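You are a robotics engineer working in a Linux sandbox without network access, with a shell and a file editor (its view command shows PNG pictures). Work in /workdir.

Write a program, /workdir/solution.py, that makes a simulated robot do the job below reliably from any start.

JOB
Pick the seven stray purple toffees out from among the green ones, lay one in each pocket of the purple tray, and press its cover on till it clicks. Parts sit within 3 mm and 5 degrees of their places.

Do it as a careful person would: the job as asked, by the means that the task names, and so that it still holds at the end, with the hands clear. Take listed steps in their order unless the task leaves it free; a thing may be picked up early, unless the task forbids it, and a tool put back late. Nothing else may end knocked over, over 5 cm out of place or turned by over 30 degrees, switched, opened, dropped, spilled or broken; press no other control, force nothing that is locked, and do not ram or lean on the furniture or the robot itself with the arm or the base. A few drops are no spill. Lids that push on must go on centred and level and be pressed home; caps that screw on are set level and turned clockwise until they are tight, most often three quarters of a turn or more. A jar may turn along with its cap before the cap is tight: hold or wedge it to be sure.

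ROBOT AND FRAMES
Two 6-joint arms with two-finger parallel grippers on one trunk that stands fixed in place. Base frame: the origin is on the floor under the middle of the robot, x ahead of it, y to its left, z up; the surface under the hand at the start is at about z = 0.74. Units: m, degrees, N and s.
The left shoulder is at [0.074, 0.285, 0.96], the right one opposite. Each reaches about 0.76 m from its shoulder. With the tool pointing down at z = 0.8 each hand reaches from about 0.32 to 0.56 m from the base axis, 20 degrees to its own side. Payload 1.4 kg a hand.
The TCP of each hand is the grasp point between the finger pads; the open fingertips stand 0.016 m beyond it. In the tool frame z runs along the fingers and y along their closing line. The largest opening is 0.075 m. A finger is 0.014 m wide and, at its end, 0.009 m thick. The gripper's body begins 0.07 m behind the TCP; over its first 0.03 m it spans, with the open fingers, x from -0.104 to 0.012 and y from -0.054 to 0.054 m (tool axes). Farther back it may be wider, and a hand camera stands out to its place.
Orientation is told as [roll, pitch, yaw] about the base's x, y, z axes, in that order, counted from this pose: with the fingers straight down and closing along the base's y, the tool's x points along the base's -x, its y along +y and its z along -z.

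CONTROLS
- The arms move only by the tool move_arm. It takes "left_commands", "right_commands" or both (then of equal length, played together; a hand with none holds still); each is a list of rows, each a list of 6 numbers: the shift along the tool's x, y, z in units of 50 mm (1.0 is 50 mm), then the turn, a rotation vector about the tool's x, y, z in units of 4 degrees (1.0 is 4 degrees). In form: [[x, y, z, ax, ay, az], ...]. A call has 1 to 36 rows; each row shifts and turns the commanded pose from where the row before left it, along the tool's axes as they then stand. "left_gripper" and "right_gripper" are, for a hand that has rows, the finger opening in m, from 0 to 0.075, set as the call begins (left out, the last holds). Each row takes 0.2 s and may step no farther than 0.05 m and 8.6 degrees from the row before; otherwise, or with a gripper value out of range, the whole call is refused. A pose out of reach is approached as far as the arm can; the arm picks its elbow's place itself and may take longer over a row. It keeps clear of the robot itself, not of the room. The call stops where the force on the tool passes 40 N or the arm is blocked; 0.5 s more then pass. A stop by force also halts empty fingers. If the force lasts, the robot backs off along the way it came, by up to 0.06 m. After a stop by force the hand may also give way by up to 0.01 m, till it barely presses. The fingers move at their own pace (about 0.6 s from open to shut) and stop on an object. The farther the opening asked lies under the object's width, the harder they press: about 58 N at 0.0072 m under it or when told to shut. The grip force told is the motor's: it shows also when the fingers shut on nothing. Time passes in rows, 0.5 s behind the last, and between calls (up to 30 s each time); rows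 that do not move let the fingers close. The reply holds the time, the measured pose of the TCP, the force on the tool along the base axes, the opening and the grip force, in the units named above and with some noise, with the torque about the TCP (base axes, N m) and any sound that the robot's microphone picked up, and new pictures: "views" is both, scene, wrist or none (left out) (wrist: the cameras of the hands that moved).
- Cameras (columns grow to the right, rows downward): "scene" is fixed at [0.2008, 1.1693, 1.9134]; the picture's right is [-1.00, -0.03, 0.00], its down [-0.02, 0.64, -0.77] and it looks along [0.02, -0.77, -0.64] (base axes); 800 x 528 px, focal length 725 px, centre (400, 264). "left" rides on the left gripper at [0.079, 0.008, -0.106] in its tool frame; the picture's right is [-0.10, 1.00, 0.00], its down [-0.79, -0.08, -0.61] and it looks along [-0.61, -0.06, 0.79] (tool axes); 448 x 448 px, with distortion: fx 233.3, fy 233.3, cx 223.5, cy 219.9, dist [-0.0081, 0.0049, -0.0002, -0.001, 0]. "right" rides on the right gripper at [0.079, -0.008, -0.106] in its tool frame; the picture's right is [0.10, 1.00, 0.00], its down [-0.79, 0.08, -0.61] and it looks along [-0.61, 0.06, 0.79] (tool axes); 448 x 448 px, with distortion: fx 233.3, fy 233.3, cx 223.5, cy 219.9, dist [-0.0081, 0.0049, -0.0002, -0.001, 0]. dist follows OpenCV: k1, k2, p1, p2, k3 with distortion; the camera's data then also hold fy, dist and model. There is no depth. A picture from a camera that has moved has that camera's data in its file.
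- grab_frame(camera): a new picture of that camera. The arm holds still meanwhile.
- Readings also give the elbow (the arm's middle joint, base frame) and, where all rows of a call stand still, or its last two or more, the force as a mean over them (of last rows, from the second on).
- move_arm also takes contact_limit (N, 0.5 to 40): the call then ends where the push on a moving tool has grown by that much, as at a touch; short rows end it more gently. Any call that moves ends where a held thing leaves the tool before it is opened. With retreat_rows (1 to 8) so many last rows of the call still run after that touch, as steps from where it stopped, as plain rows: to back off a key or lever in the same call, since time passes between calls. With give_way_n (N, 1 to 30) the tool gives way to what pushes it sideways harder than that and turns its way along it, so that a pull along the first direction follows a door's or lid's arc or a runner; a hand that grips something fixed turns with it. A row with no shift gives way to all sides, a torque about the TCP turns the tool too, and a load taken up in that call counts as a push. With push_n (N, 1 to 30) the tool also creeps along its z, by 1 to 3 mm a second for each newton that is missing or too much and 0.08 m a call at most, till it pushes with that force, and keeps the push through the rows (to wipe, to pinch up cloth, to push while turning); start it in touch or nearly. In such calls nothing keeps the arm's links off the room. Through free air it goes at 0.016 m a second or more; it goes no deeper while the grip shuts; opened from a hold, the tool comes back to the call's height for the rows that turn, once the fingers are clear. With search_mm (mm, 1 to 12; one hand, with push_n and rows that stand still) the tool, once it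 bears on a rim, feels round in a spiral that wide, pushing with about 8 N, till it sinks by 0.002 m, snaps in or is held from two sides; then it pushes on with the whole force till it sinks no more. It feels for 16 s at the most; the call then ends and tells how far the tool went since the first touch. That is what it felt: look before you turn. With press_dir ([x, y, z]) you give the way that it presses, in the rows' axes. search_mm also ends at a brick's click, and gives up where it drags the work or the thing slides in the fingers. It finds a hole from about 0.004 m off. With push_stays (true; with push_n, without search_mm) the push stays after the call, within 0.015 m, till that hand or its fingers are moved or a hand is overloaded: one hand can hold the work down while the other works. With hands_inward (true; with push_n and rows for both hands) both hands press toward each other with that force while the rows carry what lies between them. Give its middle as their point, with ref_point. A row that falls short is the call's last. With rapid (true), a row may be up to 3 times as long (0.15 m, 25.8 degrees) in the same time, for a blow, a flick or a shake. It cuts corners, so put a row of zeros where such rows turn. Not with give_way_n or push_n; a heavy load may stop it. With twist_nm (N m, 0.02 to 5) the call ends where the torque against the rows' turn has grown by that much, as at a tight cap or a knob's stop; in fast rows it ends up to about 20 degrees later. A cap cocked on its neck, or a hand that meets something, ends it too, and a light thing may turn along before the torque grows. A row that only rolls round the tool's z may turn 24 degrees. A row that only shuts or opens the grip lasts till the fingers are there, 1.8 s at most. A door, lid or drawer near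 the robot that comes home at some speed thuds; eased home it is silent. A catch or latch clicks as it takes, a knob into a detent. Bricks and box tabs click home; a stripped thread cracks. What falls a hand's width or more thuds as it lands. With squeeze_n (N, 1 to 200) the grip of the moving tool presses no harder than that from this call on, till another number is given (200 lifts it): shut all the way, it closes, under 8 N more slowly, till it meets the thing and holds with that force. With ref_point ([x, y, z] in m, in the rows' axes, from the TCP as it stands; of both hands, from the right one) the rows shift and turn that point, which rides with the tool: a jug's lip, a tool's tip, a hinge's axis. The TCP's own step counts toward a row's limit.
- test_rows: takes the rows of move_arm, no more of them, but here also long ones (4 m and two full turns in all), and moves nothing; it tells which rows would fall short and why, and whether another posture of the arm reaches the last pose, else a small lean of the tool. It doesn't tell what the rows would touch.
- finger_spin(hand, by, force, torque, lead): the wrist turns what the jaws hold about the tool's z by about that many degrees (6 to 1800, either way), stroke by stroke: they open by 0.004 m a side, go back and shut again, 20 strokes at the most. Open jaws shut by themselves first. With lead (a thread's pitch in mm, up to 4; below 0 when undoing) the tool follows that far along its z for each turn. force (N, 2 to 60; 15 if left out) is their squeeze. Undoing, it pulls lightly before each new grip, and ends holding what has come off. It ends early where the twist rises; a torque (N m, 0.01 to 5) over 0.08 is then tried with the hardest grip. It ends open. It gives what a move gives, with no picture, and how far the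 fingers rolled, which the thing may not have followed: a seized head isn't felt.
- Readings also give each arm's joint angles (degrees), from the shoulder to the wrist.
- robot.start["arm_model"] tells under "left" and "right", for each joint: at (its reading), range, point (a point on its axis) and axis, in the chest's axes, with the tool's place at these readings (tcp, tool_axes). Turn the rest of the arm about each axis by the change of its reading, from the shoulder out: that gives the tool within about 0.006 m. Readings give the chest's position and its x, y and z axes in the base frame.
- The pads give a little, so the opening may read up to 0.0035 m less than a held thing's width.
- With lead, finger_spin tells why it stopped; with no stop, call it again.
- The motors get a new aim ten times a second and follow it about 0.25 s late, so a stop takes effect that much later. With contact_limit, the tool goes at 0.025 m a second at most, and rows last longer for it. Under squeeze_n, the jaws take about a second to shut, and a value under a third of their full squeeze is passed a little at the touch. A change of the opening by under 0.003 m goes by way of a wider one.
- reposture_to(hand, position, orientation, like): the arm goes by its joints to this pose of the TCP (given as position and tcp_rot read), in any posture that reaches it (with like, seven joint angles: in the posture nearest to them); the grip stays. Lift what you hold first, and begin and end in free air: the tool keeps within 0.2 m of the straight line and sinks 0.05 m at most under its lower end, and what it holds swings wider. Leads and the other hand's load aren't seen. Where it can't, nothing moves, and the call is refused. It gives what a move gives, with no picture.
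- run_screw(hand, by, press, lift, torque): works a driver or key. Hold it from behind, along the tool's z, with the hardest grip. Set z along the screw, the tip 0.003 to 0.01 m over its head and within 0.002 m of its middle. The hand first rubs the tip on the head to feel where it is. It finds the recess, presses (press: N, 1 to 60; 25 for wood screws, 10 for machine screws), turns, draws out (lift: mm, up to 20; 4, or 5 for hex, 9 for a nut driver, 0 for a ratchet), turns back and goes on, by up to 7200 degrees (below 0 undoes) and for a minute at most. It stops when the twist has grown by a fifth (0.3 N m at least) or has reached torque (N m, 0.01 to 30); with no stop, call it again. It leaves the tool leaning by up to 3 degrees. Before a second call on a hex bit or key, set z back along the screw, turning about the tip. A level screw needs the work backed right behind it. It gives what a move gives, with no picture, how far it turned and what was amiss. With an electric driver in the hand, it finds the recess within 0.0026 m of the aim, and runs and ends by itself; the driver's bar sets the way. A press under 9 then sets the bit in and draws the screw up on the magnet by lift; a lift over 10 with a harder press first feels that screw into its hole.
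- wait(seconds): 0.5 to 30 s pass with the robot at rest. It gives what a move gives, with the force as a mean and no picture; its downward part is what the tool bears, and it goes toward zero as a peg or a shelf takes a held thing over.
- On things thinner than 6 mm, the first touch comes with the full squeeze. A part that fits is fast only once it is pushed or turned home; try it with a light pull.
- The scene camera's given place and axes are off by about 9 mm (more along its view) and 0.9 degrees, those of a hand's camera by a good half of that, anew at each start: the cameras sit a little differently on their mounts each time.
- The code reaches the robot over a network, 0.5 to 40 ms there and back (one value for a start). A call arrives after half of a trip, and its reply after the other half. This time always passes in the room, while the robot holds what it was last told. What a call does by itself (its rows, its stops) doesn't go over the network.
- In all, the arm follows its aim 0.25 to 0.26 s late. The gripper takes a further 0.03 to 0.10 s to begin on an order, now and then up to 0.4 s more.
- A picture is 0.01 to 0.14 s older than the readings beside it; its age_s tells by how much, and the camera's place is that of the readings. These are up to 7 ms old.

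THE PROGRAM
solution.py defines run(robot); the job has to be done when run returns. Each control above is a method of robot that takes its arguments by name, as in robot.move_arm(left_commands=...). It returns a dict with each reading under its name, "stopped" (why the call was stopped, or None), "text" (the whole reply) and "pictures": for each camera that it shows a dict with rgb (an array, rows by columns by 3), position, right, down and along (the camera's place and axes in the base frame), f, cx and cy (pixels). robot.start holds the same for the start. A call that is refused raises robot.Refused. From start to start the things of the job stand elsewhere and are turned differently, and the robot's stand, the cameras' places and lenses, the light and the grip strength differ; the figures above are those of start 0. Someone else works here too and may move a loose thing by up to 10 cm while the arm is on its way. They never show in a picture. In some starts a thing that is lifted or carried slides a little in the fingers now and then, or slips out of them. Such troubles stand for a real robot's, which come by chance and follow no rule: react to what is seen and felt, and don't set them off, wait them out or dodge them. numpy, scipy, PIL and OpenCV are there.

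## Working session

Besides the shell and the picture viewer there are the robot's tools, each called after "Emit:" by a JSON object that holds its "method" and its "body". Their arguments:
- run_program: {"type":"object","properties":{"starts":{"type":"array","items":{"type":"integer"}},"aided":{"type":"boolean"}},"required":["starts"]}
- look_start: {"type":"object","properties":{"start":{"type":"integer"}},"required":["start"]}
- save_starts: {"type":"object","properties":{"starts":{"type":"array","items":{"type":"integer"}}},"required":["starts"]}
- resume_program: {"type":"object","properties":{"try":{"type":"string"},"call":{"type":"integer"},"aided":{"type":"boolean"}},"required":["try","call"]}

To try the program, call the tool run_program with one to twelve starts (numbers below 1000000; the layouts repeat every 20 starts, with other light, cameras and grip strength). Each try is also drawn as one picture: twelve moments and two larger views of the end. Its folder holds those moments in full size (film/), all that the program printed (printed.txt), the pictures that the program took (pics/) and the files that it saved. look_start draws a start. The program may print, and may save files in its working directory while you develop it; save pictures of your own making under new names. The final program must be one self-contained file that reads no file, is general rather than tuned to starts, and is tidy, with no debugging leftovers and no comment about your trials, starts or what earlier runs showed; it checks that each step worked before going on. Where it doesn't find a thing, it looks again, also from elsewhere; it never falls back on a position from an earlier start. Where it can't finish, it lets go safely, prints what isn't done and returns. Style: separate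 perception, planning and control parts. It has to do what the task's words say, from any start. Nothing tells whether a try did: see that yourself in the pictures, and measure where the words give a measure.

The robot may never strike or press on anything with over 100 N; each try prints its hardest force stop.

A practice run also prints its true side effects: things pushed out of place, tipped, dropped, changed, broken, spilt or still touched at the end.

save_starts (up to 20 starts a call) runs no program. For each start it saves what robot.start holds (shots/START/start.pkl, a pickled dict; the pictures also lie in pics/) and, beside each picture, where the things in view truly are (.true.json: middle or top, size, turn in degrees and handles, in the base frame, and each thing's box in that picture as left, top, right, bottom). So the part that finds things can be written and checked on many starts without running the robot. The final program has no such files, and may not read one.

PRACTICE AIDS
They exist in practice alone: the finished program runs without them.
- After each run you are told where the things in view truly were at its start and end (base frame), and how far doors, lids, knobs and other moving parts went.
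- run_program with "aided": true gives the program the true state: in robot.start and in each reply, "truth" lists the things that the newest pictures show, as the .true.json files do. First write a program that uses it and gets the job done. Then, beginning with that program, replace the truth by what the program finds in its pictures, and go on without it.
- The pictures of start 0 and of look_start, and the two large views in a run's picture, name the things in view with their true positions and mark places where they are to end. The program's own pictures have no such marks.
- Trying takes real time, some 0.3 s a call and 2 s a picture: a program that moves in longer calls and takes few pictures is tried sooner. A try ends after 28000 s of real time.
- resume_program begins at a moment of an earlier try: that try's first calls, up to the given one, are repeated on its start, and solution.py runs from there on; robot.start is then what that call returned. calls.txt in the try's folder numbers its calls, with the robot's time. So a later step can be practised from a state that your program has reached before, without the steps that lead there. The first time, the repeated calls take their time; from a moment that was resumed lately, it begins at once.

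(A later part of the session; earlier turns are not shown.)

```bash
cd /workdir; sed -n 1,420p dev/p1.py
```

```text
"""Sort the purple toffees into the tasting tray and press its cover on.

The joint readings are degrees off and the hand cameras sit loosely, so every
fine step is steered by pictures: outlines of the parts are fitted to the hand
camera's image, and the camera is tied to the tool by finding the fingertips.
The right hand fills and closes the tray; the left hand brings within its reach
the toffees that lie too far away.

Lengths are in metres and angles in radians. Poses are 4 x 4 matrices.
"""
from collections import namedtuple
from dataclasses import dataclass
from functools import partial
from itertools import product

import cv2
import numpy as np
from scipy.ndimage import map_coordinates
from scipy.spatial.transform import Rotation

MM = 1e-3
DEG = np.pi / 180

# The parts. A toffee's frame is at its middle, those of the others lie under theirs.
TABLE_Z = 0.74
TOFFEE_HALF = np.array([15.5, 30, 8]) * MM
LYING_Z = TABLE_Z + 4 * MM + TOFFEE_HALF[2]
BIN_HALF, BIN_WALL = np.array([160, 135]) * MM, 4 * MM
BIN_RIM_PROFILE = np.array([(-135, -27), (35, 50)]) * MM    # height over y: the front is lower
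TRAY_HALF = np.array([101, 85]) * MM
DECK_HALF = np.array([94.2, 78.3]) * MM
FLANGE_H, POCKET_FLOOR_H, DECK_H = 4.7 * MM, 6.2 * MM, 14 * MM
POCKET_HALF = np.array([17.7, 32.3]) * MM
LINER_INSET = 1.15 * MM
POCKETS = np.array([(44.2 * (i - 1.5), -36.1) for i in range(4)]
                   + [(44.2 * (i - 1), 36.1) for i in range(3)]) * MM
COVER_HALF = np.array([98, 82, 14.4]) * MM
HANDLE_HALF = np.array([7.6, 24.3, 10.7]) * MM
HANDLE_H = 2 * COVER_HALF[2] + HANDLE_HALF[2]
COVER_HOME_H = 6 * MM

# The robot. The plate that carries the arms overhangs the table's near edge.
FINGERS_DOWN = np.diag([-1.0, 1.0, -1.0])
FULL_OPENING = 75 * MM
FINGER_REACH, FINGER_HALF_WIDTH = 14 * MM, 7 * MM
FINGER_STEPS = ((-7, 7, 9, 14), (-34, 7, 14, 4), (-42, 7, 22, -13))    # in mm: from x, to x, thickness, end z
SEEN_TIP = np.array([7.5, 1.7, 12.7]) * MM
PLATE_X, PLATE_Z = 0.165, 0.865
STAND_Z = 0.875     # the top of the display that stands to the left of the bin


# ------------------------------------------------------------------ geometry

def rotation(vector):
    return Rotation.from_rotvec(vector).as_matrix()


def rotvec(matrix):
    return Rotation.from_matrix(matrix).as_rotvec()


def pose(rot=np.eye(3), pos=(0, 0, 0)):
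    frame = np.eye(4)
    frame[:3, :3], frame[:3, 3] = rot, pos
    return frame


def flat_pose(x, y, z, yaw):
    return pose(rotation([0, 0, yaw]), (x, y, z))


def inverse(frame):
    return pose(frame[:3, :3].T, -frame[:3, :3].T @ frame[:3, 3])


def transform(frame, points):
    return np.asarray(points) @ frame[:3, :3].T + frame[:3, 3]


def small_move(six):
    return pose(rotation(six[3:]), six[:3])


def shifted(frame, x=0.0, y=0.0, z=0.0):
    return pose(frame[:3, :3], frame[:3, 3] + (x, y, z))


def gap(frame, goal):
    """Shift and turn, along the base axes, that take frame to goal."""
    return np.r_[goal[:3, 3] - frame[:3, 3], rotvec(goal[:3, :3] @ frame[:3, :3].T)]


def moved(frame, six):
    return pose(rotation(six[3:]) @ frame[:3, :3], frame[:3, 3] + six[:3])


def apart(frame, other):
    """The level distance between two poses."""
    return np.linalg.norm(frame[:2, 3] - other[:2, 3])


def yaw_of(frame):
    return np.arctan2(frame[1, 0], frame[0, 0])


def flattened(frame):
    return flat_pose(*frame[:3, 3], np.arctan2(-frame[0, 1], frame[1, 1]))


def both_ways(frame):
    """A symmetric part's pose and the same turned by half a turn."""
    return [frame, frame @ flat_pose(0, 0, 0, np.pi)]


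def wrap(angle, period=2 * np.pi):
    return (angle + period / 2) % period - period / 2


def orthonormal(matrix):
    u, _, vt = np.linalg.svd(matrix)
    return u @ vt


def tool_pose(pos, yaw, lean=0.0):
    """Fingers down; a positive lean points them away from the hand's camera."""
    return pose(rotation([0, 0, yaw]) @ rotation([0, -lean, 0]) @ FINGERS_DOWN, pos)


def with_z(points, z=0.0):
    return np.concatenate([points, np.broadcast_to(z, points.shape[:-1])[..., None]], axis=-1)


def underside(half):
    """The lower corners of a box."""
    return np.array(list(product((-1, 1), (-1, 1), (-1,)))) * half


SIDES = np.array([(1.0, 0), (-1, 0), (0, 1), (0, -1)])


def rectangle_points(half, step, inset):
    """Points along the sides of a rectangle, with their outward normals."""
    points, normals = [], []
    for normal in SIDES:
        along = np.array([-normal[1], normal[0]])
        reach = np.abs(along) @ half - inset
        spots = np.linspace(-reach, reach, int(2 * reach / step) + 1)[:, None]
        points.append(normal * half + spots * along)
        normals.append(normal + 0 * spots)
    return np.vstack(points), np.vstack(normals)


def box_silhouette(half, height, eye, step):
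    """Points on the edges that bound a box as seen from eye, with their normals and directions."""
    centre = np.array([0, 0, height])
    points, normals, directions = [], [], []
    for axis, along in enumerate(np.eye(3)):
        spots = np.arange(step / 2 - half[axis], half[axis] - step / 4, step)[:, None]
        for one, other in product((-1, 1), repeat=2):
            faces = np.array([one * np.roll(along, 1), other * np.roll(along, 2)])
            if np.ptp(np.sign(faces @ (eye - centre) - np.abs(faces) @ half)) > 0:
                points.append(centre + faces.sum(0) * half + spots * along)
                normals.append(faces.sum(0) + 0 * spots)
                directions.append(along + 0 * spots)
    return np.vstack(points), np.vstack(normals), np.vstack(directions)


def beyond(frame, half, points):
    """How far the points lie outside a rectangle; negative inside it."""
    return (np.abs(transform(inverse(frame), points)[..., :2]) - half).max(-1)


SEATS = [flat_pose(x, y, POCKET_FLOOR_H + TOFFEE_HALF[2], 0) for x, y in POCKETS]    # toffees in the tray's frame


def robust_fit(residuals, spreads, scale, start=None, rounds=3):
    """Gauss-Newton with a Cauchy loss and a zero-mean prior of the given spreads."""
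    information = np.diag(np.asarray(spreads) ** -2.0)
    x = np.zeros(len(spreads)) if start is None else start
    for _ in range(rounds):
        r = residuals(x)
        jac = np.array([residuals(x + step) - r for step in 1e-6 * np.eye(len(x))]).T / 1e-6
        weight = 1 / (1 + (r / scale) ** 2) / max(scale, 0.6) ** 2
        hessian = jac.T @ (jac * weight[:, None]) + information
        x = x - np.linalg.solve(hessian, jac.T @ (weight * r) + information @ x)
    return x


# ---------------------------------------------------------------- perception

WIDE, NARROW = (9, 6, 4, 2.5), (4, 3, 2.5)    # search radii for edges, in pixels

Fit = namedtuple("Fit", "pose hits")


def sample(image, pixels):
    return map_coordinates(image, [pixels[..., 1], pixels[..., 0]], order=1, cval=np.nan)


class View:
    """A white-balanced picture, scaled so that the table has a brightness of about 1."""

    def __init__(self, picture):
        self.focal = np.array([picture["f"], picture.get("fy", picture["f"])])
        self.centre = np.array([picture["cx"], picture["cy"]])
        self.dist = np.array(picture.get("dist", np.zeros(5)), float)
        axes = np.array([picture["right"], picture["down"], picture["along"]]).T
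        self.pose = pose(orthonormal(axes), picture["position"])
        rgb = np.asarray(picture["rgb"], np.float32)
        pixels = rgb[::3, ::3].reshape(-1, 3)
        grey = pixels[np.ptp(pixels, axis=1) <= max(0.25, np.percentile(
            np.ptp(pixels, axis=1) / (pixels.mean(1) + 1), 20)) * (pixels.mean(1) + 1)]
        light = grey[grey.mean(1) >= 0.6 * np.percentile(grey.mean(1), 90)]
        self.rgb = rgb / np.maximum(np.median(light, axis=0), 1)
        self.red, self.green, self.blue = self.rgb.transpose(2, 0, 1)
        self.soft = cv2.GaussianBlur(self.rgb, (0, 0), 0.8)
        self.tint = self.soft[..., 1:].min(2) - self.soft[..., 0]
        self.purple = (self.soft[..., 2] - self.soft[..., 1]) / (self.soft.mean(2) + 0.1)

    def project(self, points):
        depth = np.maximum(points[..., 2], 1e-3)
        x, y = points[..., 0] / depth, points[..., 1] / depth
        k1, k2, p1, p2, k3 = self.dist
        r2 = np.minimum(x * x + y * y, 4)
        gain = 1 + r2 * (k1 + r2 * (k2 + r2 * k3))
        bent = np.stack([x * gain + 2 * p1 * x * y + p2 * (r2 + 2 * x * x),
                         y * gain + p1 * (r2 + 2 * y * y) + 2 * p2 * x * y], -1)
        return bent * self.focal + self.centre

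    def edges(self, image, frame, points, normals, radius, along=None):
        """The strongest rise in brightness near each model point, along its normal."""
        along = np.cross([0, 0, 1.0], normals) if along is None else along
        at = self.project(transform(frame, points))
        tangent = self.project(transform(frame, points + MM * along)) - at
        tangent /= np.linalg.norm(tangent, axis=1)[:, None] + 1e-9
        normal = np.c_[-tangent[:, 1], tangent[:, 0]]
        outward = self.project(transform(frame, points + MM * normals)) - at
        normal *= np.sign((normal * outward).sum(1))[:, None]
        steps = np.arange(-radius - 1, radius + 1.01, 0.25)
        line = at[:, None] + steps[None, :, None] * normal[:, None]
        profile = sum(sample(image, line + k * tangent[:, None]) for k in (-0.7, 0, 0.7)) / 3
        rise, steps = np.nan_to_num(profile[:, 8:] - profile[:, :-8]), steps[4:-4]
        peak = rise.max(1)
        near_peak = np.abs(steps - steps[rise.argmax(1)][:, None]) < 2
        weight = np.clip(rise - peak[:, None] / 2, 0, None) * near_peak
        offset = (weight * steps).sum(1) / (weight.sum(1) + 1e-9)
        peak = peak * np.isfinite(profile).all(1) * (np.abs(offset) < radius - 0.5)
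        return at + offset[:, None] * normal, normal, peak


class Matches:
    """Model points paired with the picture's edges."""

    def __init__(self, *parts):
        points, pixels, normals, self.good = map(np.concatenate, zip(*parts))
        self.points, self.pixels, self.normals = points[self.good], pixels[self.good], normals[self.good]

    def errors(self, view, frame):
        return ((view.project(transform(frame, self.points)) - self.pixels) * self.normals).sum(1)

    def hits(self, view, frame, within=1.2):
        """For every model point, whether an edge was found right at it."""
        hit = self.good.copy()
        hit[self.good] = np.abs(self.errors(view, frame)) < within
        return hit


TRAY_BORDER, TRAY_BORDER_OUT = rectangle_points(TRAY_HALF, 5 * MM, 12 * MM)


def match_tray(view, frame, radius):
    """The tray's border, then its pockets; which edge shows depends on where the camera is."""
    eye = inverse(frame)[:3, 3]
    away = TRAY_BORDER_OUT
    flange, deck, eye_at = np.abs(away) @ TRAY_HALF, np.abs(away) @ DECK_HALF, away @ eye[:2]
    side_shows = eye_at > flange
    deck_hides = ~side_shows & ((deck - eye_at) / (eye[2] - DECK_H) > (flange - eye_at) / (eye[2] - FLANGE_H))
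    border = with_z(TRAY_BORDER + away * np.where(deck_hides, deck - flange, 0)[:, None],
                    np.where(side_shows, 0, np.where(deck_hides, DECK_H, FLANGE_H)))
    rim, out = rectangle_points(POCKET_HALF, 5 * MM, 5 * MM)
    rim, out = (POCKETS[:, None] + rim).reshape(-1, 2), np.tile(out, (len(POCKETS), 1))
    slope = ((eye[:2] - rim) * out).sum(1) / (eye[2] - DECK_H)
    liner_shows = slope * (DECK_H - POCKET_FLOOR_H) < LINER_INSET
    rim = with_z(rim - out * (LINER_INSET * liner_shows)[:, None], np.where(liner_shows, POCKET_FLOOR_H, DECK_H))
    points = np.vstack([border, rim])
    pixels, normals, rise = view.edges(view.green, frame, points, with_z(np.vstack([away, -out])), radius)
    inside, outside = pixels - 2.5 * normals, pixels + 2.5 * normals
    good = ((rise > 0.1) & (sample(view.purple, inside) > 0.2) & (sample(view.purple, outside) < 0.15)
            & (sample(view.green, outside) > 0.4))
    return Matches((points, pixels, normals, good))


def border_found(hits):
    """Whether the tray's border pins it down both ways."""
    sides = [hits[:len(TRAY_BORDER)][TRAY_BORDER_OUT @ out > 0.5].mean() for out in SIDES]
    return min(max(sides[:2]), max(sides[2:])) > 0.25 and hits.sum() >= 50


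BIN_BORDER, BIN_BORDER_OUT = rectangle_points(BIN_HALF, 8 * MM, 15 * MM)


def bin_outline(eye):
    """Where the tint of the bin's clear walls ends: at the rim, or at the foot of a wall seen from outside."""
    from_inside = BIN_BORDER_OUT @ eye[:2] < np.abs(BIN_BORDER_OUT) @ BIN_HALF
    return with_z(BIN_BORDER, np.interp(BIN_BORDER[:, 1], *BIN_RIM_PROFILE) * from_inside)


def match_bin(view, frame, radius):
    points = bin_outline(inverse(frame)[:3, 3])
    pixels, normals, rise = view.edges(-view.tint, frame, points, with_z(BIN_BORDER_OUT), radius)
    both_sides = pixels + np.array([-2.5, 2.5])[:, None, None] * normals
    inside, outside = sample(view.tint, both_sides)
    good = (rise > 0.01) & (inside - outside > 0.015) & (outside > -0.06) & (sample(view.green, both_sides) > 0.45).all(0)
    return Matches((points, pixels, normals, good))


def toffee_outline():
    """Points on the two crimps: halfway up each tooth, and along the crimps' sides."""
    ends = [(x, s * 28.25, 0, 0, s, 0) for s in (-1, 1) for x in np.arange(-13.95, 14, 3.1)]
    sides = [(s * 15.4, e * y, 0, s, 0, 0) for e in (-1, 1) for s in (-1, 1) for y in (21, 23, 25, 27)]
    table = np.array(ends + sides, float)
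    return table[:, :3] * MM, table[:, 3:]


TOFFEE_EDGE, TOFFEE_EDGE_OUT = toffee_outline()


def match_toffee(view, frame, radius):
    pixels, normals, rise = view.edges(view.blue, frame, TOFFEE_EDGE, TOFFEE_EDGE_OUT, radius)
    inside, outside = pixels - 2.5 * normals, pixels + 2.5 * normals
    dark, light = sample(view.soft[..., 2], inside), sample(view.soft[..., 2], outside)
    crimp = sample(view.purple, inside) > np.where(sample(view.soft[..., 1], inside) < 0.15, -0.02, 0.1)
    good = (rise > 0.07) & (dark < 0.5) & (light > 1.4 * dark) & crimp
    return Matches((TOFFEE_EDGE, pixels, normals, good))


def handle_edges(view, frame, radius):
    points, out, along = box_silhouette(HANDLE_HALF, HANDLE_H, inverse(frame)[:3, 3], 2 * MM)
    pixels, normals, rise = view.edges(view.green, frame, points, out, radius, along)
    inside, outside = sample(view.purple, pixels - 2.5 * normals), sample(view.purple, pixels + 2.5 * normals)
    return points, pixels, normals, (rise > 0.06) & (inside > 0.25) & (outside < 0.7 * inside)


def shell_edges(view, frame, radius):
    points, out, along = box_silhouette(COVER_HALF, COVER_HALF[2], inverse(frame)[:3, 3], 5 * MM)
    pixels, normals, rise = view.edges(view.red, frame, points, out, radius, along)
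    inside = pixels - 2.5 * normals
    return points, pixels, normals, (rise > 0.03) & (sample(view.green, inside) > 0.45) & (sample(view.purple, inside) < 0.15)


def match_handle(view, frame, radius):
    return Matches(handle_edges(view, frame, radius))


def match_cover(view, frame, radius):
    return Matches(handle_edges(view, frame, radius), shell_edges(view, frame, radius))


def find_fingertips(view, mount, opening):
    """The camera's pose on the tool from where the fingertips show, or None if they are unclear."""
    tips = np.array([SEEN_TIP * (1, side, 1) + (0, side * opening / 2, 0) for side in (-1, 1)])
    zoom, found = 8, []
    for column, row in view.project(transform(inverse(mount), tips)).astype(int):
        patch = cv2.resize(view.green[row - 35:row + 55, column - 35:column + 35], None,
                           fx=zoom, fy=zoom, interpolation=cv2.INTER_CUBIC)
        dark, light = np.percentile(patch, 6), np.median(patch[:20 * zoom])
        count, labels = cv2.connectedComponents((patch < (dark + light) / 2).astype(np.uint8))
        rows, columns = np.nonzero(labels == np.bincount(labels[-1], minlength=count + 1)[1:].argmax() + 1)
        if light < 1.8 * dark or len(rows) == 0 or rows.min() == 0:
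            return None
        point = columns[rows < rows.min() + 1.5 * zoom]
        if np.ptp(point) > 9 * zoom:
            return None
        found.append((column - 35.5 + (point.mean() + 0.5) / zoom, row - 35.5 + rows.min() / zoom))

    def errors(x):
        return (view.project(transform(inverse(moved(mount, x)), tips)) - found).ravel() * 4

    x = robust_fit(errors, [30 * MM] * 3 + [1.5 * DEG] * 3, 2.0, rounds=25)
    plausible = np.abs(x[:3]).max() < 16 * MM and np.abs(x[3:]).max() < 2 * DEG
    return moved(mount, x) if plausible else None


class Eye:
    """A hand's camera, and what it tells about the hand's true tilt and height.

    The reading's error is kept as two tilts, in and across the arm's own vertical
    plane, and a height. It is learnt from things that are known to lie flat.
    """

    def __init__(self, mount):
        self.mount, self.calibrated = mount, False
        self.error = np.zeros(3)
        self.view = self.reading = self.bearing = self.levelled_at = None

    def take(self, picture, reading, bearing):
        self.view, self.reading, self.bearing = View(picture), reading, bearing

    def offset(self, bearing, change=0.0):
        tilt_out, tilt_round, height = self.error + change
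        return np.r_[0, 0, height, rotation([0, 0, bearing]) @ (tilt_out, tilt_round, 0)]

    def camera(self, change=0.0):
        return moved(self.reading, self.offset(self.bearing, change)) @ self.mount

    def look_up(self, image, points):
        return sample(image, self.view.project(transform(inverse(self.camera()), points)))

    def from_above(self, image, centre, reach, z, cell):
        """A square map of the image laid on the plane at height z, with each cell's place."""
        span = np.arange(-round(reach / cell), round(reach / cell) + 1) * cell
        places = np.dstack(np.meshgrid(centre[0] + span, centre[1] + span))
        return self.look_up(image, with_z(places, z)).astype(np.float32), places

    def doubt(self):
        """Grows from 0 to 1 with the way that the hand has come since its error was learnt."""
        if self.levelled_at is None:
            return 3.0
        way = gap(self.levelled_at, self.reading)
        return min(1.0, np.linalg.norm(way[:3]) / 0.06 + np.linalg.norm(way[3:]) / (20 * DEG))
```

```bash
cd /workdir; sed -n 420,734p dev/p1.py
```

```text
        return min(1.0, np.linalg.norm(way[:3]) / 0.06 + np.linalg.norm(way[3:]) / (20 * DEG))

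    def level(self, things, believable, doubt):
        """Fit things (match, pose) that lie flat, and the hand's error with them; None if it isn't believable."""
        tilt, slack = (0.15 + doubt) * DEG, (2 + 8 * min(doubt, 1)) * MM
        spreads = np.r_[tilt, tilt, slack / 2, np.tile([slack, slack, slack / 0.15], len(things))]

        def placed(x):
            return [moved(frame, np.r_[dx, dy, 0, 0, 0, turn])
                    for (_, frame), (dx, dy, turn) in zip(things, x[3:].reshape(-1, 3))]

        def seen(x):
            to_camera = inverse(self.camera(x[:3]))
            return [to_camera @ frame for frame in placed(x)]

        def errors(x):
            return np.concatenate([m.errors(self.view, frame) for m, frame in zip(matches, seen(x))])

        x = np.zeros(len(spreads))
        for radius in WIDE if doubt > 0.4 else NARROW:
            matches = [match(self.view, frame, radius) for (match, _), frame in zip(things, seen(x))]
            x = robust_fit(errors, spreads, radius / 5, x)
        hits = matches[0].hits(self.view, seen(x)[0])
        dbg('level', things[0][0].__name__, len(things), placed(x)[0][:3, 3] / MM, yaw_of(placed(x)[0]) / DEG, hits.sum(), len(hits), (self.error + x[:3]) / [DEG, DEG, MM], believable(hits))
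        if not believable(hits):
            return None
        self.error, self.levelled_at = self.error + x[:3], self.reading
        return placed(x)[0]

    def fit(self, match, frame, spreads, radii):
        """Fit one thing in all six ways; spreads are along and about its own axes."""
        start = inverse(self.camera()) @ frame
        x = np.zeros(6)
        for radius in radii:
            matches = match(self.view, start @ small_move(x), radius)
            x = robust_fit(lambda x: matches.errors(self.view, start @ small_move(x)), spreads, radius / 5, x)
        return Fit(frame @ small_move(x), matches.hits(self.view, start @ small_move(x)))

    def hits(self, match, frame, within):
        seen = inverse(self.camera()) @ frame
        return match(self.view, seen, within + 2).hits(self.view, seen, within)


def template_search(top, places, template, reach, yaws):
    """Best score and yaw at every cell for a template given as a function of its own x and y."""
    cell = places[0, 1, 0] - places[0, 0, 0]
    span = np.arange(-round(reach / cell), round(reach / cell) + 1) * cell
    x, y = np.meshgrid(span, span)
    scores = []
    for yaw in yaws:
        kernel = template(x * np.cos(yaw) + y * np.sin(yaw), y * np.cos(yaw) - x * np.sin(yaw))
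        kernel = (kernel / kernel[kernel > 0].sum()).astype(np.float32)
        scores.append(cv2.filter2D(np.nan_to_num(top), -1, kernel, borderType=cv2.BORDER_CONSTANT))
    return np.max(scores, axis=0), np.asarray(yaws)[np.argmax(scores, axis=0)]


def peaks(score, yaw, places, z, least, room):
    """Poses at the best scores, no two within room (half sizes) of each other."""
    found = []
    while score.max() > least and len(found) < 12:
        best = np.unravel_index(score.argmax(), score.shape)
        found.append(flat_pose(*places[best], z, yaw[best]))
        local = transform(inverse(found[-1]), with_z(places, z))
        score = np.where((np.abs(local[..., :2]) < room).all(2), 0, score)
    return found


def tray_template(x, y):
    plastic = (np.abs(x) < TRAY_HALF[0]) & (np.abs(y) < TRAY_HALF[1])
    weight = np.where(plastic, 1.0, -1.0 * ((np.abs(x) < TRAY_HALF[0] + 0.02) & (np.abs(y) < TRAY_HALF[1] + 0.02)))
    for px, py in POCKETS:
        weight[(np.abs(x - px) < POCKET_HALF[0]) & (np.abs(y - py) < POCKET_HALF[1])] = -0.7
    return weight


def toffee_template(x, y):
    x, y = np.abs(x) / MM, np.abs(y) / MM
    return np.select([(x < 15) & (y < 18), (x < 15) & (y < 29), (x < 21) & (y < 35)], [0.15, 1.0, -0.6], 0.0)


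def handle_template(x, y):
    x, y = np.abs(x) / MM, np.abs(y) / MM
    return np.select([(x < 8) & (y < 25), (x < 18) & (y < 40), (x < 30) & (y < 52)], [1.0, 0.0, -0.3], 0.0)


def plastic_colour(view):
    return np.clip(view.purple / 0.3, 0, 1) * np.clip((view.soft[..., 2] - 0.35) / 0.25, 0, 1)


def crimp_colour(view):
    return np.clip((view.purple - 0.08) / 0.17, 0, 1) * np.clip((0.6 - view.soft[..., 2]) / 0.25, 0, 1)


def find_tray(eye, centre, reach):
    top, places = eye.from_above(plastic_colour(eye.view), centre, reach + 0.14, TABLE_Z + 0.012, 3 * MM)
    score, yaw = template_search(top, places, tray_template, 0.16, np.arange(0, 360, 4) * DEG)
    for guess in peaks(score, yaw, places, TABLE_Z, 0.25, TRAY_HALF)[:1]:
        return follow_tray(eye, guess)
    return None


def follow_tray(eye, tray, close=False):
    """The tray's pose near where it was, or None. Close up, only a part of it has to show."""
    if close:
        return eye.level([(match_tray, tray)], lambda hits: hits.sum() >= 30, eye.doubt())
    return eye.level([(match_tray, tray)], border_found, max(eye.doubt(), 1))


def search_bin(eye, guess, reach, turn, step):
    """The pose on a grid round the guess at which the bin's outline best divides tinted from clear."""
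    tint = np.where((eye.view.soft[..., 1] > 0.45) & (eye.view.tint > -0.06), eye.view.tint, np.nan)
    outline = bin_outline((inverse(guess) @ eye.camera())[:3, 3])[::2]
    pairs = outline + np.array([-0.7, 0.7])[:, None, None] * step * with_z(BIN_BORDER_OUT[::2])
    span = np.linspace(-reach, reach, 2 * round(reach / step) + 1)
    shifts = np.array(list(product(span, span, (0,))))
    found = []
    for yaw in np.linspace(-turn, turn, 2 * round(turn * 0.2 / step) + 1):
        turned = guess @ flat_pose(0, 0, 0, yaw)
        inside, outside = eye.look_up(tint, transform(turned, pairs)[:, None] + shifts[:, None])
        score = np.nansum(np.clip((inside - outside) / 0.04, -1, 1), axis=1) - np.linalg.norm(shifts, axis=1) / reach
        found.append((score.max(), shifted(turned, *shifts[score.argmax()])))
    dbg('bin score', max(f[0] for f in found))
    return max(found, key=lambda scored: scored[0])[1]


def find_bin(eye, guess, reach, turn, believable=lambda hits: hits.sum() >= 12):
    """The bin's pose near the guess, or None. The eye is levelled on it and on the toffees that lie in it."""
    for step, test in ((10 * MM, np.any), (4 * MM, believable)):
        guess = search_bin(eye, guess, reach, turn, step)
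        things, camera = [(match_bin, guess)], eye.camera()[:3, 3]
        for toffee in find_toffees(eye, guess[:3, 3], 0.19):
            if toffee[2, 3] < LYING_Z + 2.5 * step and beyond(guess, BIN_HALF, toffee[:3, 3]) < 0:
                ray = toffee[:3, 3] - camera
                things.append((match_toffee, flat_pose(*(camera + ray * (LYING_Z - camera[2]) / ray[2]), yaw_of(toffee))))
        guess, reach, turn = eye.level(things, test, max(eye.doubt(), 1)), 28 * MM, 4 * DEG
        if guess is None:
            break
    return guess


def three_walls(hits):
    return hits.sum() >= 24 and sum(hits[BIN_BORDER_OUT @ out > 0.5].sum() >= 4 for out in SIDES) >= 3


def fit_toffee(eye, guess):
    return eye.fit(match_toffee, flattened(guess), np.array([10 * MM, 10 * MM, 6 * MM, 0.7 * DEG, 0.7 * DEG, 8 * DEG]), WIDE)


def find_toffees(eye, centre, reach, z=LYING_Z):
    """The purple toffees that show clearly within reach of centre."""
    top, places = eye.from_above(crimp_colour(eye.view), centre, reach + 0.04, z, 2 * MM)
    score, yaw = template_search(top, places, toffee_template, 0.042, np.arange(0, 180, 6) * DEG)
    score[np.linalg.norm(places - centre[:2], axis=2) > reach] = 0
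    guesses = peaks(score, yaw, places, z, 0.45, (0.027, 0.05))
    fits = [fit_toffee(eye, guess) for guess in guesses]
    dbg('toffees', [((f.pose[:3, 3] / MM).round().astype(int).tolist(), round(float(f.hits.mean()), 2)) for f in fits])
    return [fit.pose for fit in fits if fit.hits.mean() > 0.55]


def follow_toffee(eye, toffee):
    """The toffee's pose near where it was, or None."""
    fit = fit_toffee(eye, toffee)
    dbg('toffee', fit.pose[:3, 3] / MM, yaw_of(fit.pose) / DEG, fit.hits.mean())
    if fit.hits.mean() > 0.6:
        return fit.pose
    for found in find_toffees(eye, toffee[:3, 3], 15 * MM, toffee[2, 3]):
        return max(both_ways(found), key=lambda way: way[:3, 0] @ toffee[:3, 0])
    return None


def toffee_top():
    x, y = np.meshgrid(np.arange(-11, 12.0), np.arange(-17, 18.0))
    return np.dstack([x, y, 8 * np.sqrt((1 - (x / 18) ** 2) * (1 - (y / 23) ** 2))]) * MM


TOFFEE_TOP = toffee_top()


def wrapper_print(eye, toffee):
    """The print on a toffee's top, freed of the lighting, as a unit vector."""
    pixels = eye.view.project(transform(inverse(eye.camera()) @ toffee, TOFFEE_TOP)).astype(np.float32)
    shade = np.log(cv2.remap(eye.view.soft, pixels, None, cv2.INTER_LINEAR) + 0.03)
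    hue = shade - shade.mean(2, keepdims=True)
    parts = hue - hue.mean((0, 1)), shade - cv2.GaussianBlur(shade, (0, 0), 3)
    return np.concatenate([part.ravel() / (np.linalg.norm(part) + 1e-6) for part in parts]) / np.sqrt(2)


def climb(score, starts, steps):
    """The best of the starts, improved by ever smaller steps."""
    best = np.array(max(starts, key=score), float)
    for share in (1, 1, 0.5, 0.5, 0.25):
        best = max(best + share * np.array(steps) * list(product((0, -1, 1), repeat=len(best))), key=score)
    return best


def follow_held_toffee(eye, toffee, first_print):
    """The pose of a toffee in the fingers, which may have slid or swivelled in them; None if it is lost."""
    def slid(along, up, swivel):
        return toffee @ small_move(np.array([0, along * MM, up * MM, swivel * DEG, 0, 0]))

    def likeness(slide):
        return wrapper_print(eye, slid(*slide)) @ first_print

    as_before = likeness((0, 0, 0))
    dbg('held', as_before, likeness((-1, 0, 0)), likeness((1, 0, 0)))
    if as_before > max(0.7, likeness((-1, 0, 0)), likeness((1, 0, 0))):
        return toffee
    best = climb(likeness, product(np.arange(-21, 22, 1.5), (0, -6, -12), range(-45, 46, 15)), (1, 1.5, 5))
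    dbg('slipped', best, likeness(best))
    if likeness(best) < max(0.6, as_before + 0.03):
        return toffee if as_before > 0.6 else None
    fit = eye.fit(match_toffee, slid(*best), np.array([0.3 * MM, 2 * MM, 2 * MM, 5 * DEG, 0.3 * DEG, 0.3 * DEG]), NARROW)
    both_ends = min(fit.hits[TOFFEE_EDGE_OUT[:, 1] == end].mean() for end in (-1, 1)) >= 0.6
    dbg('refit', gap(np.eye(4), inverse(toffee) @ fit.pose) / ([MM] * 3 + [DEG] * 3), fit.hits.mean(), both_ends)
    return fit.pose if both_ends else slid(*best)


def follow_seated_toffee(eye, toffee, first_print):
    """The pose of a toffee that lies in a pocket, near where it was; or None."""
    def lying(x, y, turn):
        return toffee @ flat_pose(x * MM, y * MM, 0, turn * DEG)

    def likeness(offset):
        return wrapper_print(eye, lying(*offset)) @ first_print

    best = climb(likeness, product(np.arange(-6, 7, 1.5), np.arange(-12, 13, 1.5), (0,)), (1, 1, 3))
    dbg('seated', best, likeness(best))
    return lying(*best) if likeness(best) > 0.58 else None


def find_seated_toffee(eye, pocket):
    """The pose of a toffee in the pocket by its crimps alone, or None."""
    fit = eye.fit(match_toffee, pocket, np.array([2 * MM, 4 * MM, 0.1 * MM, 0.1 * DEG, 0.1 * DEG, 3 * DEG]), WIDE)
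    return flattened(fit.pose) if fit.hits.mean() > 0.55 else None


def is_bare(eye, pocket):
    floor = transform(pocket, np.array(list(product((-9, 0, 9), range(-22, 23, 4), (-8,)))) * MM)
    return np.mean((eye.look_up(eye.view.green, floor) > 0.45) & (eye.look_up(eye.view.purple, floor) < 0.1)) > 0.95


def fit_cover(eye, guess, radii=WIDE):
    return eye.fit(match_cover, guess, np.array([8 * MM, 8 * MM, 5 * MM, 2 * DEG, 2 * DEG, 5 * DEG]), radii)


def follow_cover(eye, cover):
    """The cover's pose near where it was, or None."""
    cover = eye.fit(match_handle, cover, np.array([10 * MM, 10 * MM, 2 * MM, 0.3 * DEG, 0.3 * DEG, 6 * DEG]), WIDE).pose
    fit = fit_cover(eye, cover)
    dbg('cover', fit.pose[:3, 3] / MM, rotvec(fit.pose[:3, :3] @ flattened(fit.pose)[:3, :3].T)[:2] / DEG, yaw_of(fit.pose) / DEG, fit.hits.mean())
    return fit.pose if fit.hits.mean() > 0.45 else None


def follow_held_cover(eye, cover):
    """The pose of the cover in the fingers, which may have slid or swivelled in them; None if it is lost."""
    hits = eye.hits(match_cover, cover, 1.2).mean()
    starts = [cover @ pose(pos=(0, 0, HANDLE_H)) @ small_move(np.array([0, 0, -drop * MM, swivel * DEG, 0, 0]))
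              @ pose(pos=(0, 0, -HANDLE_H)) for drop, swivel in product((0, 6), (0, -6, 6))]
    best = max((fit_cover(eye, start) for start in starts[:1 if hits > 0.6 else None]), key=lambda fit: fit.hits.sum())
    dbg('cover held', hits, gap(np.eye(4), inverse(cover) @ best.pose) / ([MM] * 3 + [DEG] * 3), best.hits.mean())
    if best.hits.mean() < hits + 0.12:
        return cover if hits > 0.3 else None
    return best.pose if best.hits.mean() > 0.4 else None


def find_cover(eye, centre, reach):
    top, places = eye.from_above(plastic_colour(eye.view), centre, reach + 0.06, TABLE_Z + HANDLE_H, 2 * MM)
    score, yaw = template_search(top, places, handle_template, 0.06, np.arange(0, 180, 6) * DEG)
    for guess in peaks(score, yaw, places, TABLE_Z, 0.5, (0.03, 0.04))[:4]:
        cover = follow_cover(eye, guess)
        if cover is not None:
            return cover
    return None


class Surroundings:
    """What is in the fingers' way round a place: toffees, whatever can't be seen, the bin's walls and the tray."""

    CELL, TOFFEE_TOP_Z = 1 * MM, LYING_Z + TOFFEE_HALF[2] + 1 * MM

    def __init__(self, eye, bin_pose, tray, centre, reach, toffee=None):
        blue, places = eye.from_above(eye.view.soft[..., 2], centre, reach, LYING_Z, self.CELL)
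        taken = ~(blue > 0.6 * np.nanpercentile(blue, 70))
        if toffee is not None:
            camera = eye.camera()[:3, 3]
            at_its_height = camera + (with_z(places, LYING_Z) - camera) * (toffee[2, 3] - camera[2]) / (LYING_Z - camera[2])
            taken &= beyond(toffee, TOFFEE_HALF[:2], at_its_height) > 2.5 * MM
        taken = cv2.morphologyEx(taken.astype(np.uint8), cv2.MORPH_OPEN, np.ones((3, 3), np.uint8))
        taken = cv2.morphologyEx(taken, cv2.MORPH_CLOSE, np.ones((5, 5), np.uint8))
        self.distance = self.CELL * (cv2.distanceTransform(1 - taken, cv2.DIST_L2, 3)
                                     - cv2.distanceTransform(taken, cv2.DIST_L2, 3))
        self.corner, self.bin, self.tray, self.toffee = places[0, 0], bin_pose, tray, toffee
        self.in_bin = beyond(bin_pose, BIN_HALF, centre) < 0
        dbg_map(self, blue, taken)

    def from_toffees(self, points):
        level = np.nan_to_num(sample(self.distance, (points[..., :2] - self.corner) / self.CELL), nan=-0.02)
        up = (points[..., 2] - self.TOFFEE_TOP_Z) / TOFFEE_HALF[2] + 1
        rounding = TOFFEE_HALF[0] * (1 - np.sqrt(1 - np.clip(up, 0, 1) ** 2))
        return np.maximum(level + rounding, points[..., 2] - self.TOFFEE_TOP_Z).min(-1)

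    def from_walls(self, points):
        outside = beyond(self.bin, BIN_HALF, points)
        rim = TABLE_Z + np.interp(transform(inverse(self.bin), points)[..., 1], *BIN_RIM_PROFILE)
        wall = np.maximum(-outside - BIN_WALL if self.in_bin else outside, points[..., 2] - rim)
        tray = np.maximum(beyond(self.tray, TRAY_HALF, points), points[..., 2] - TABLE_Z - DECK_H)
        return np.minimum(wall, tray).min(-1)

    def clears_stand(self, points):
        left_of_bin = transform(inverse(self.bin), points)[:, 0] < -BIN_HALF[0] - 25 * MM
        return not np.any(left_of_bin & (points[:, 2] < STAND_Z))

    def room(self, points):
        """The least distance from the points to anything; negative inside it."""
        return np.minimum(self.from_toffees(points), self.from_walls(points))
```

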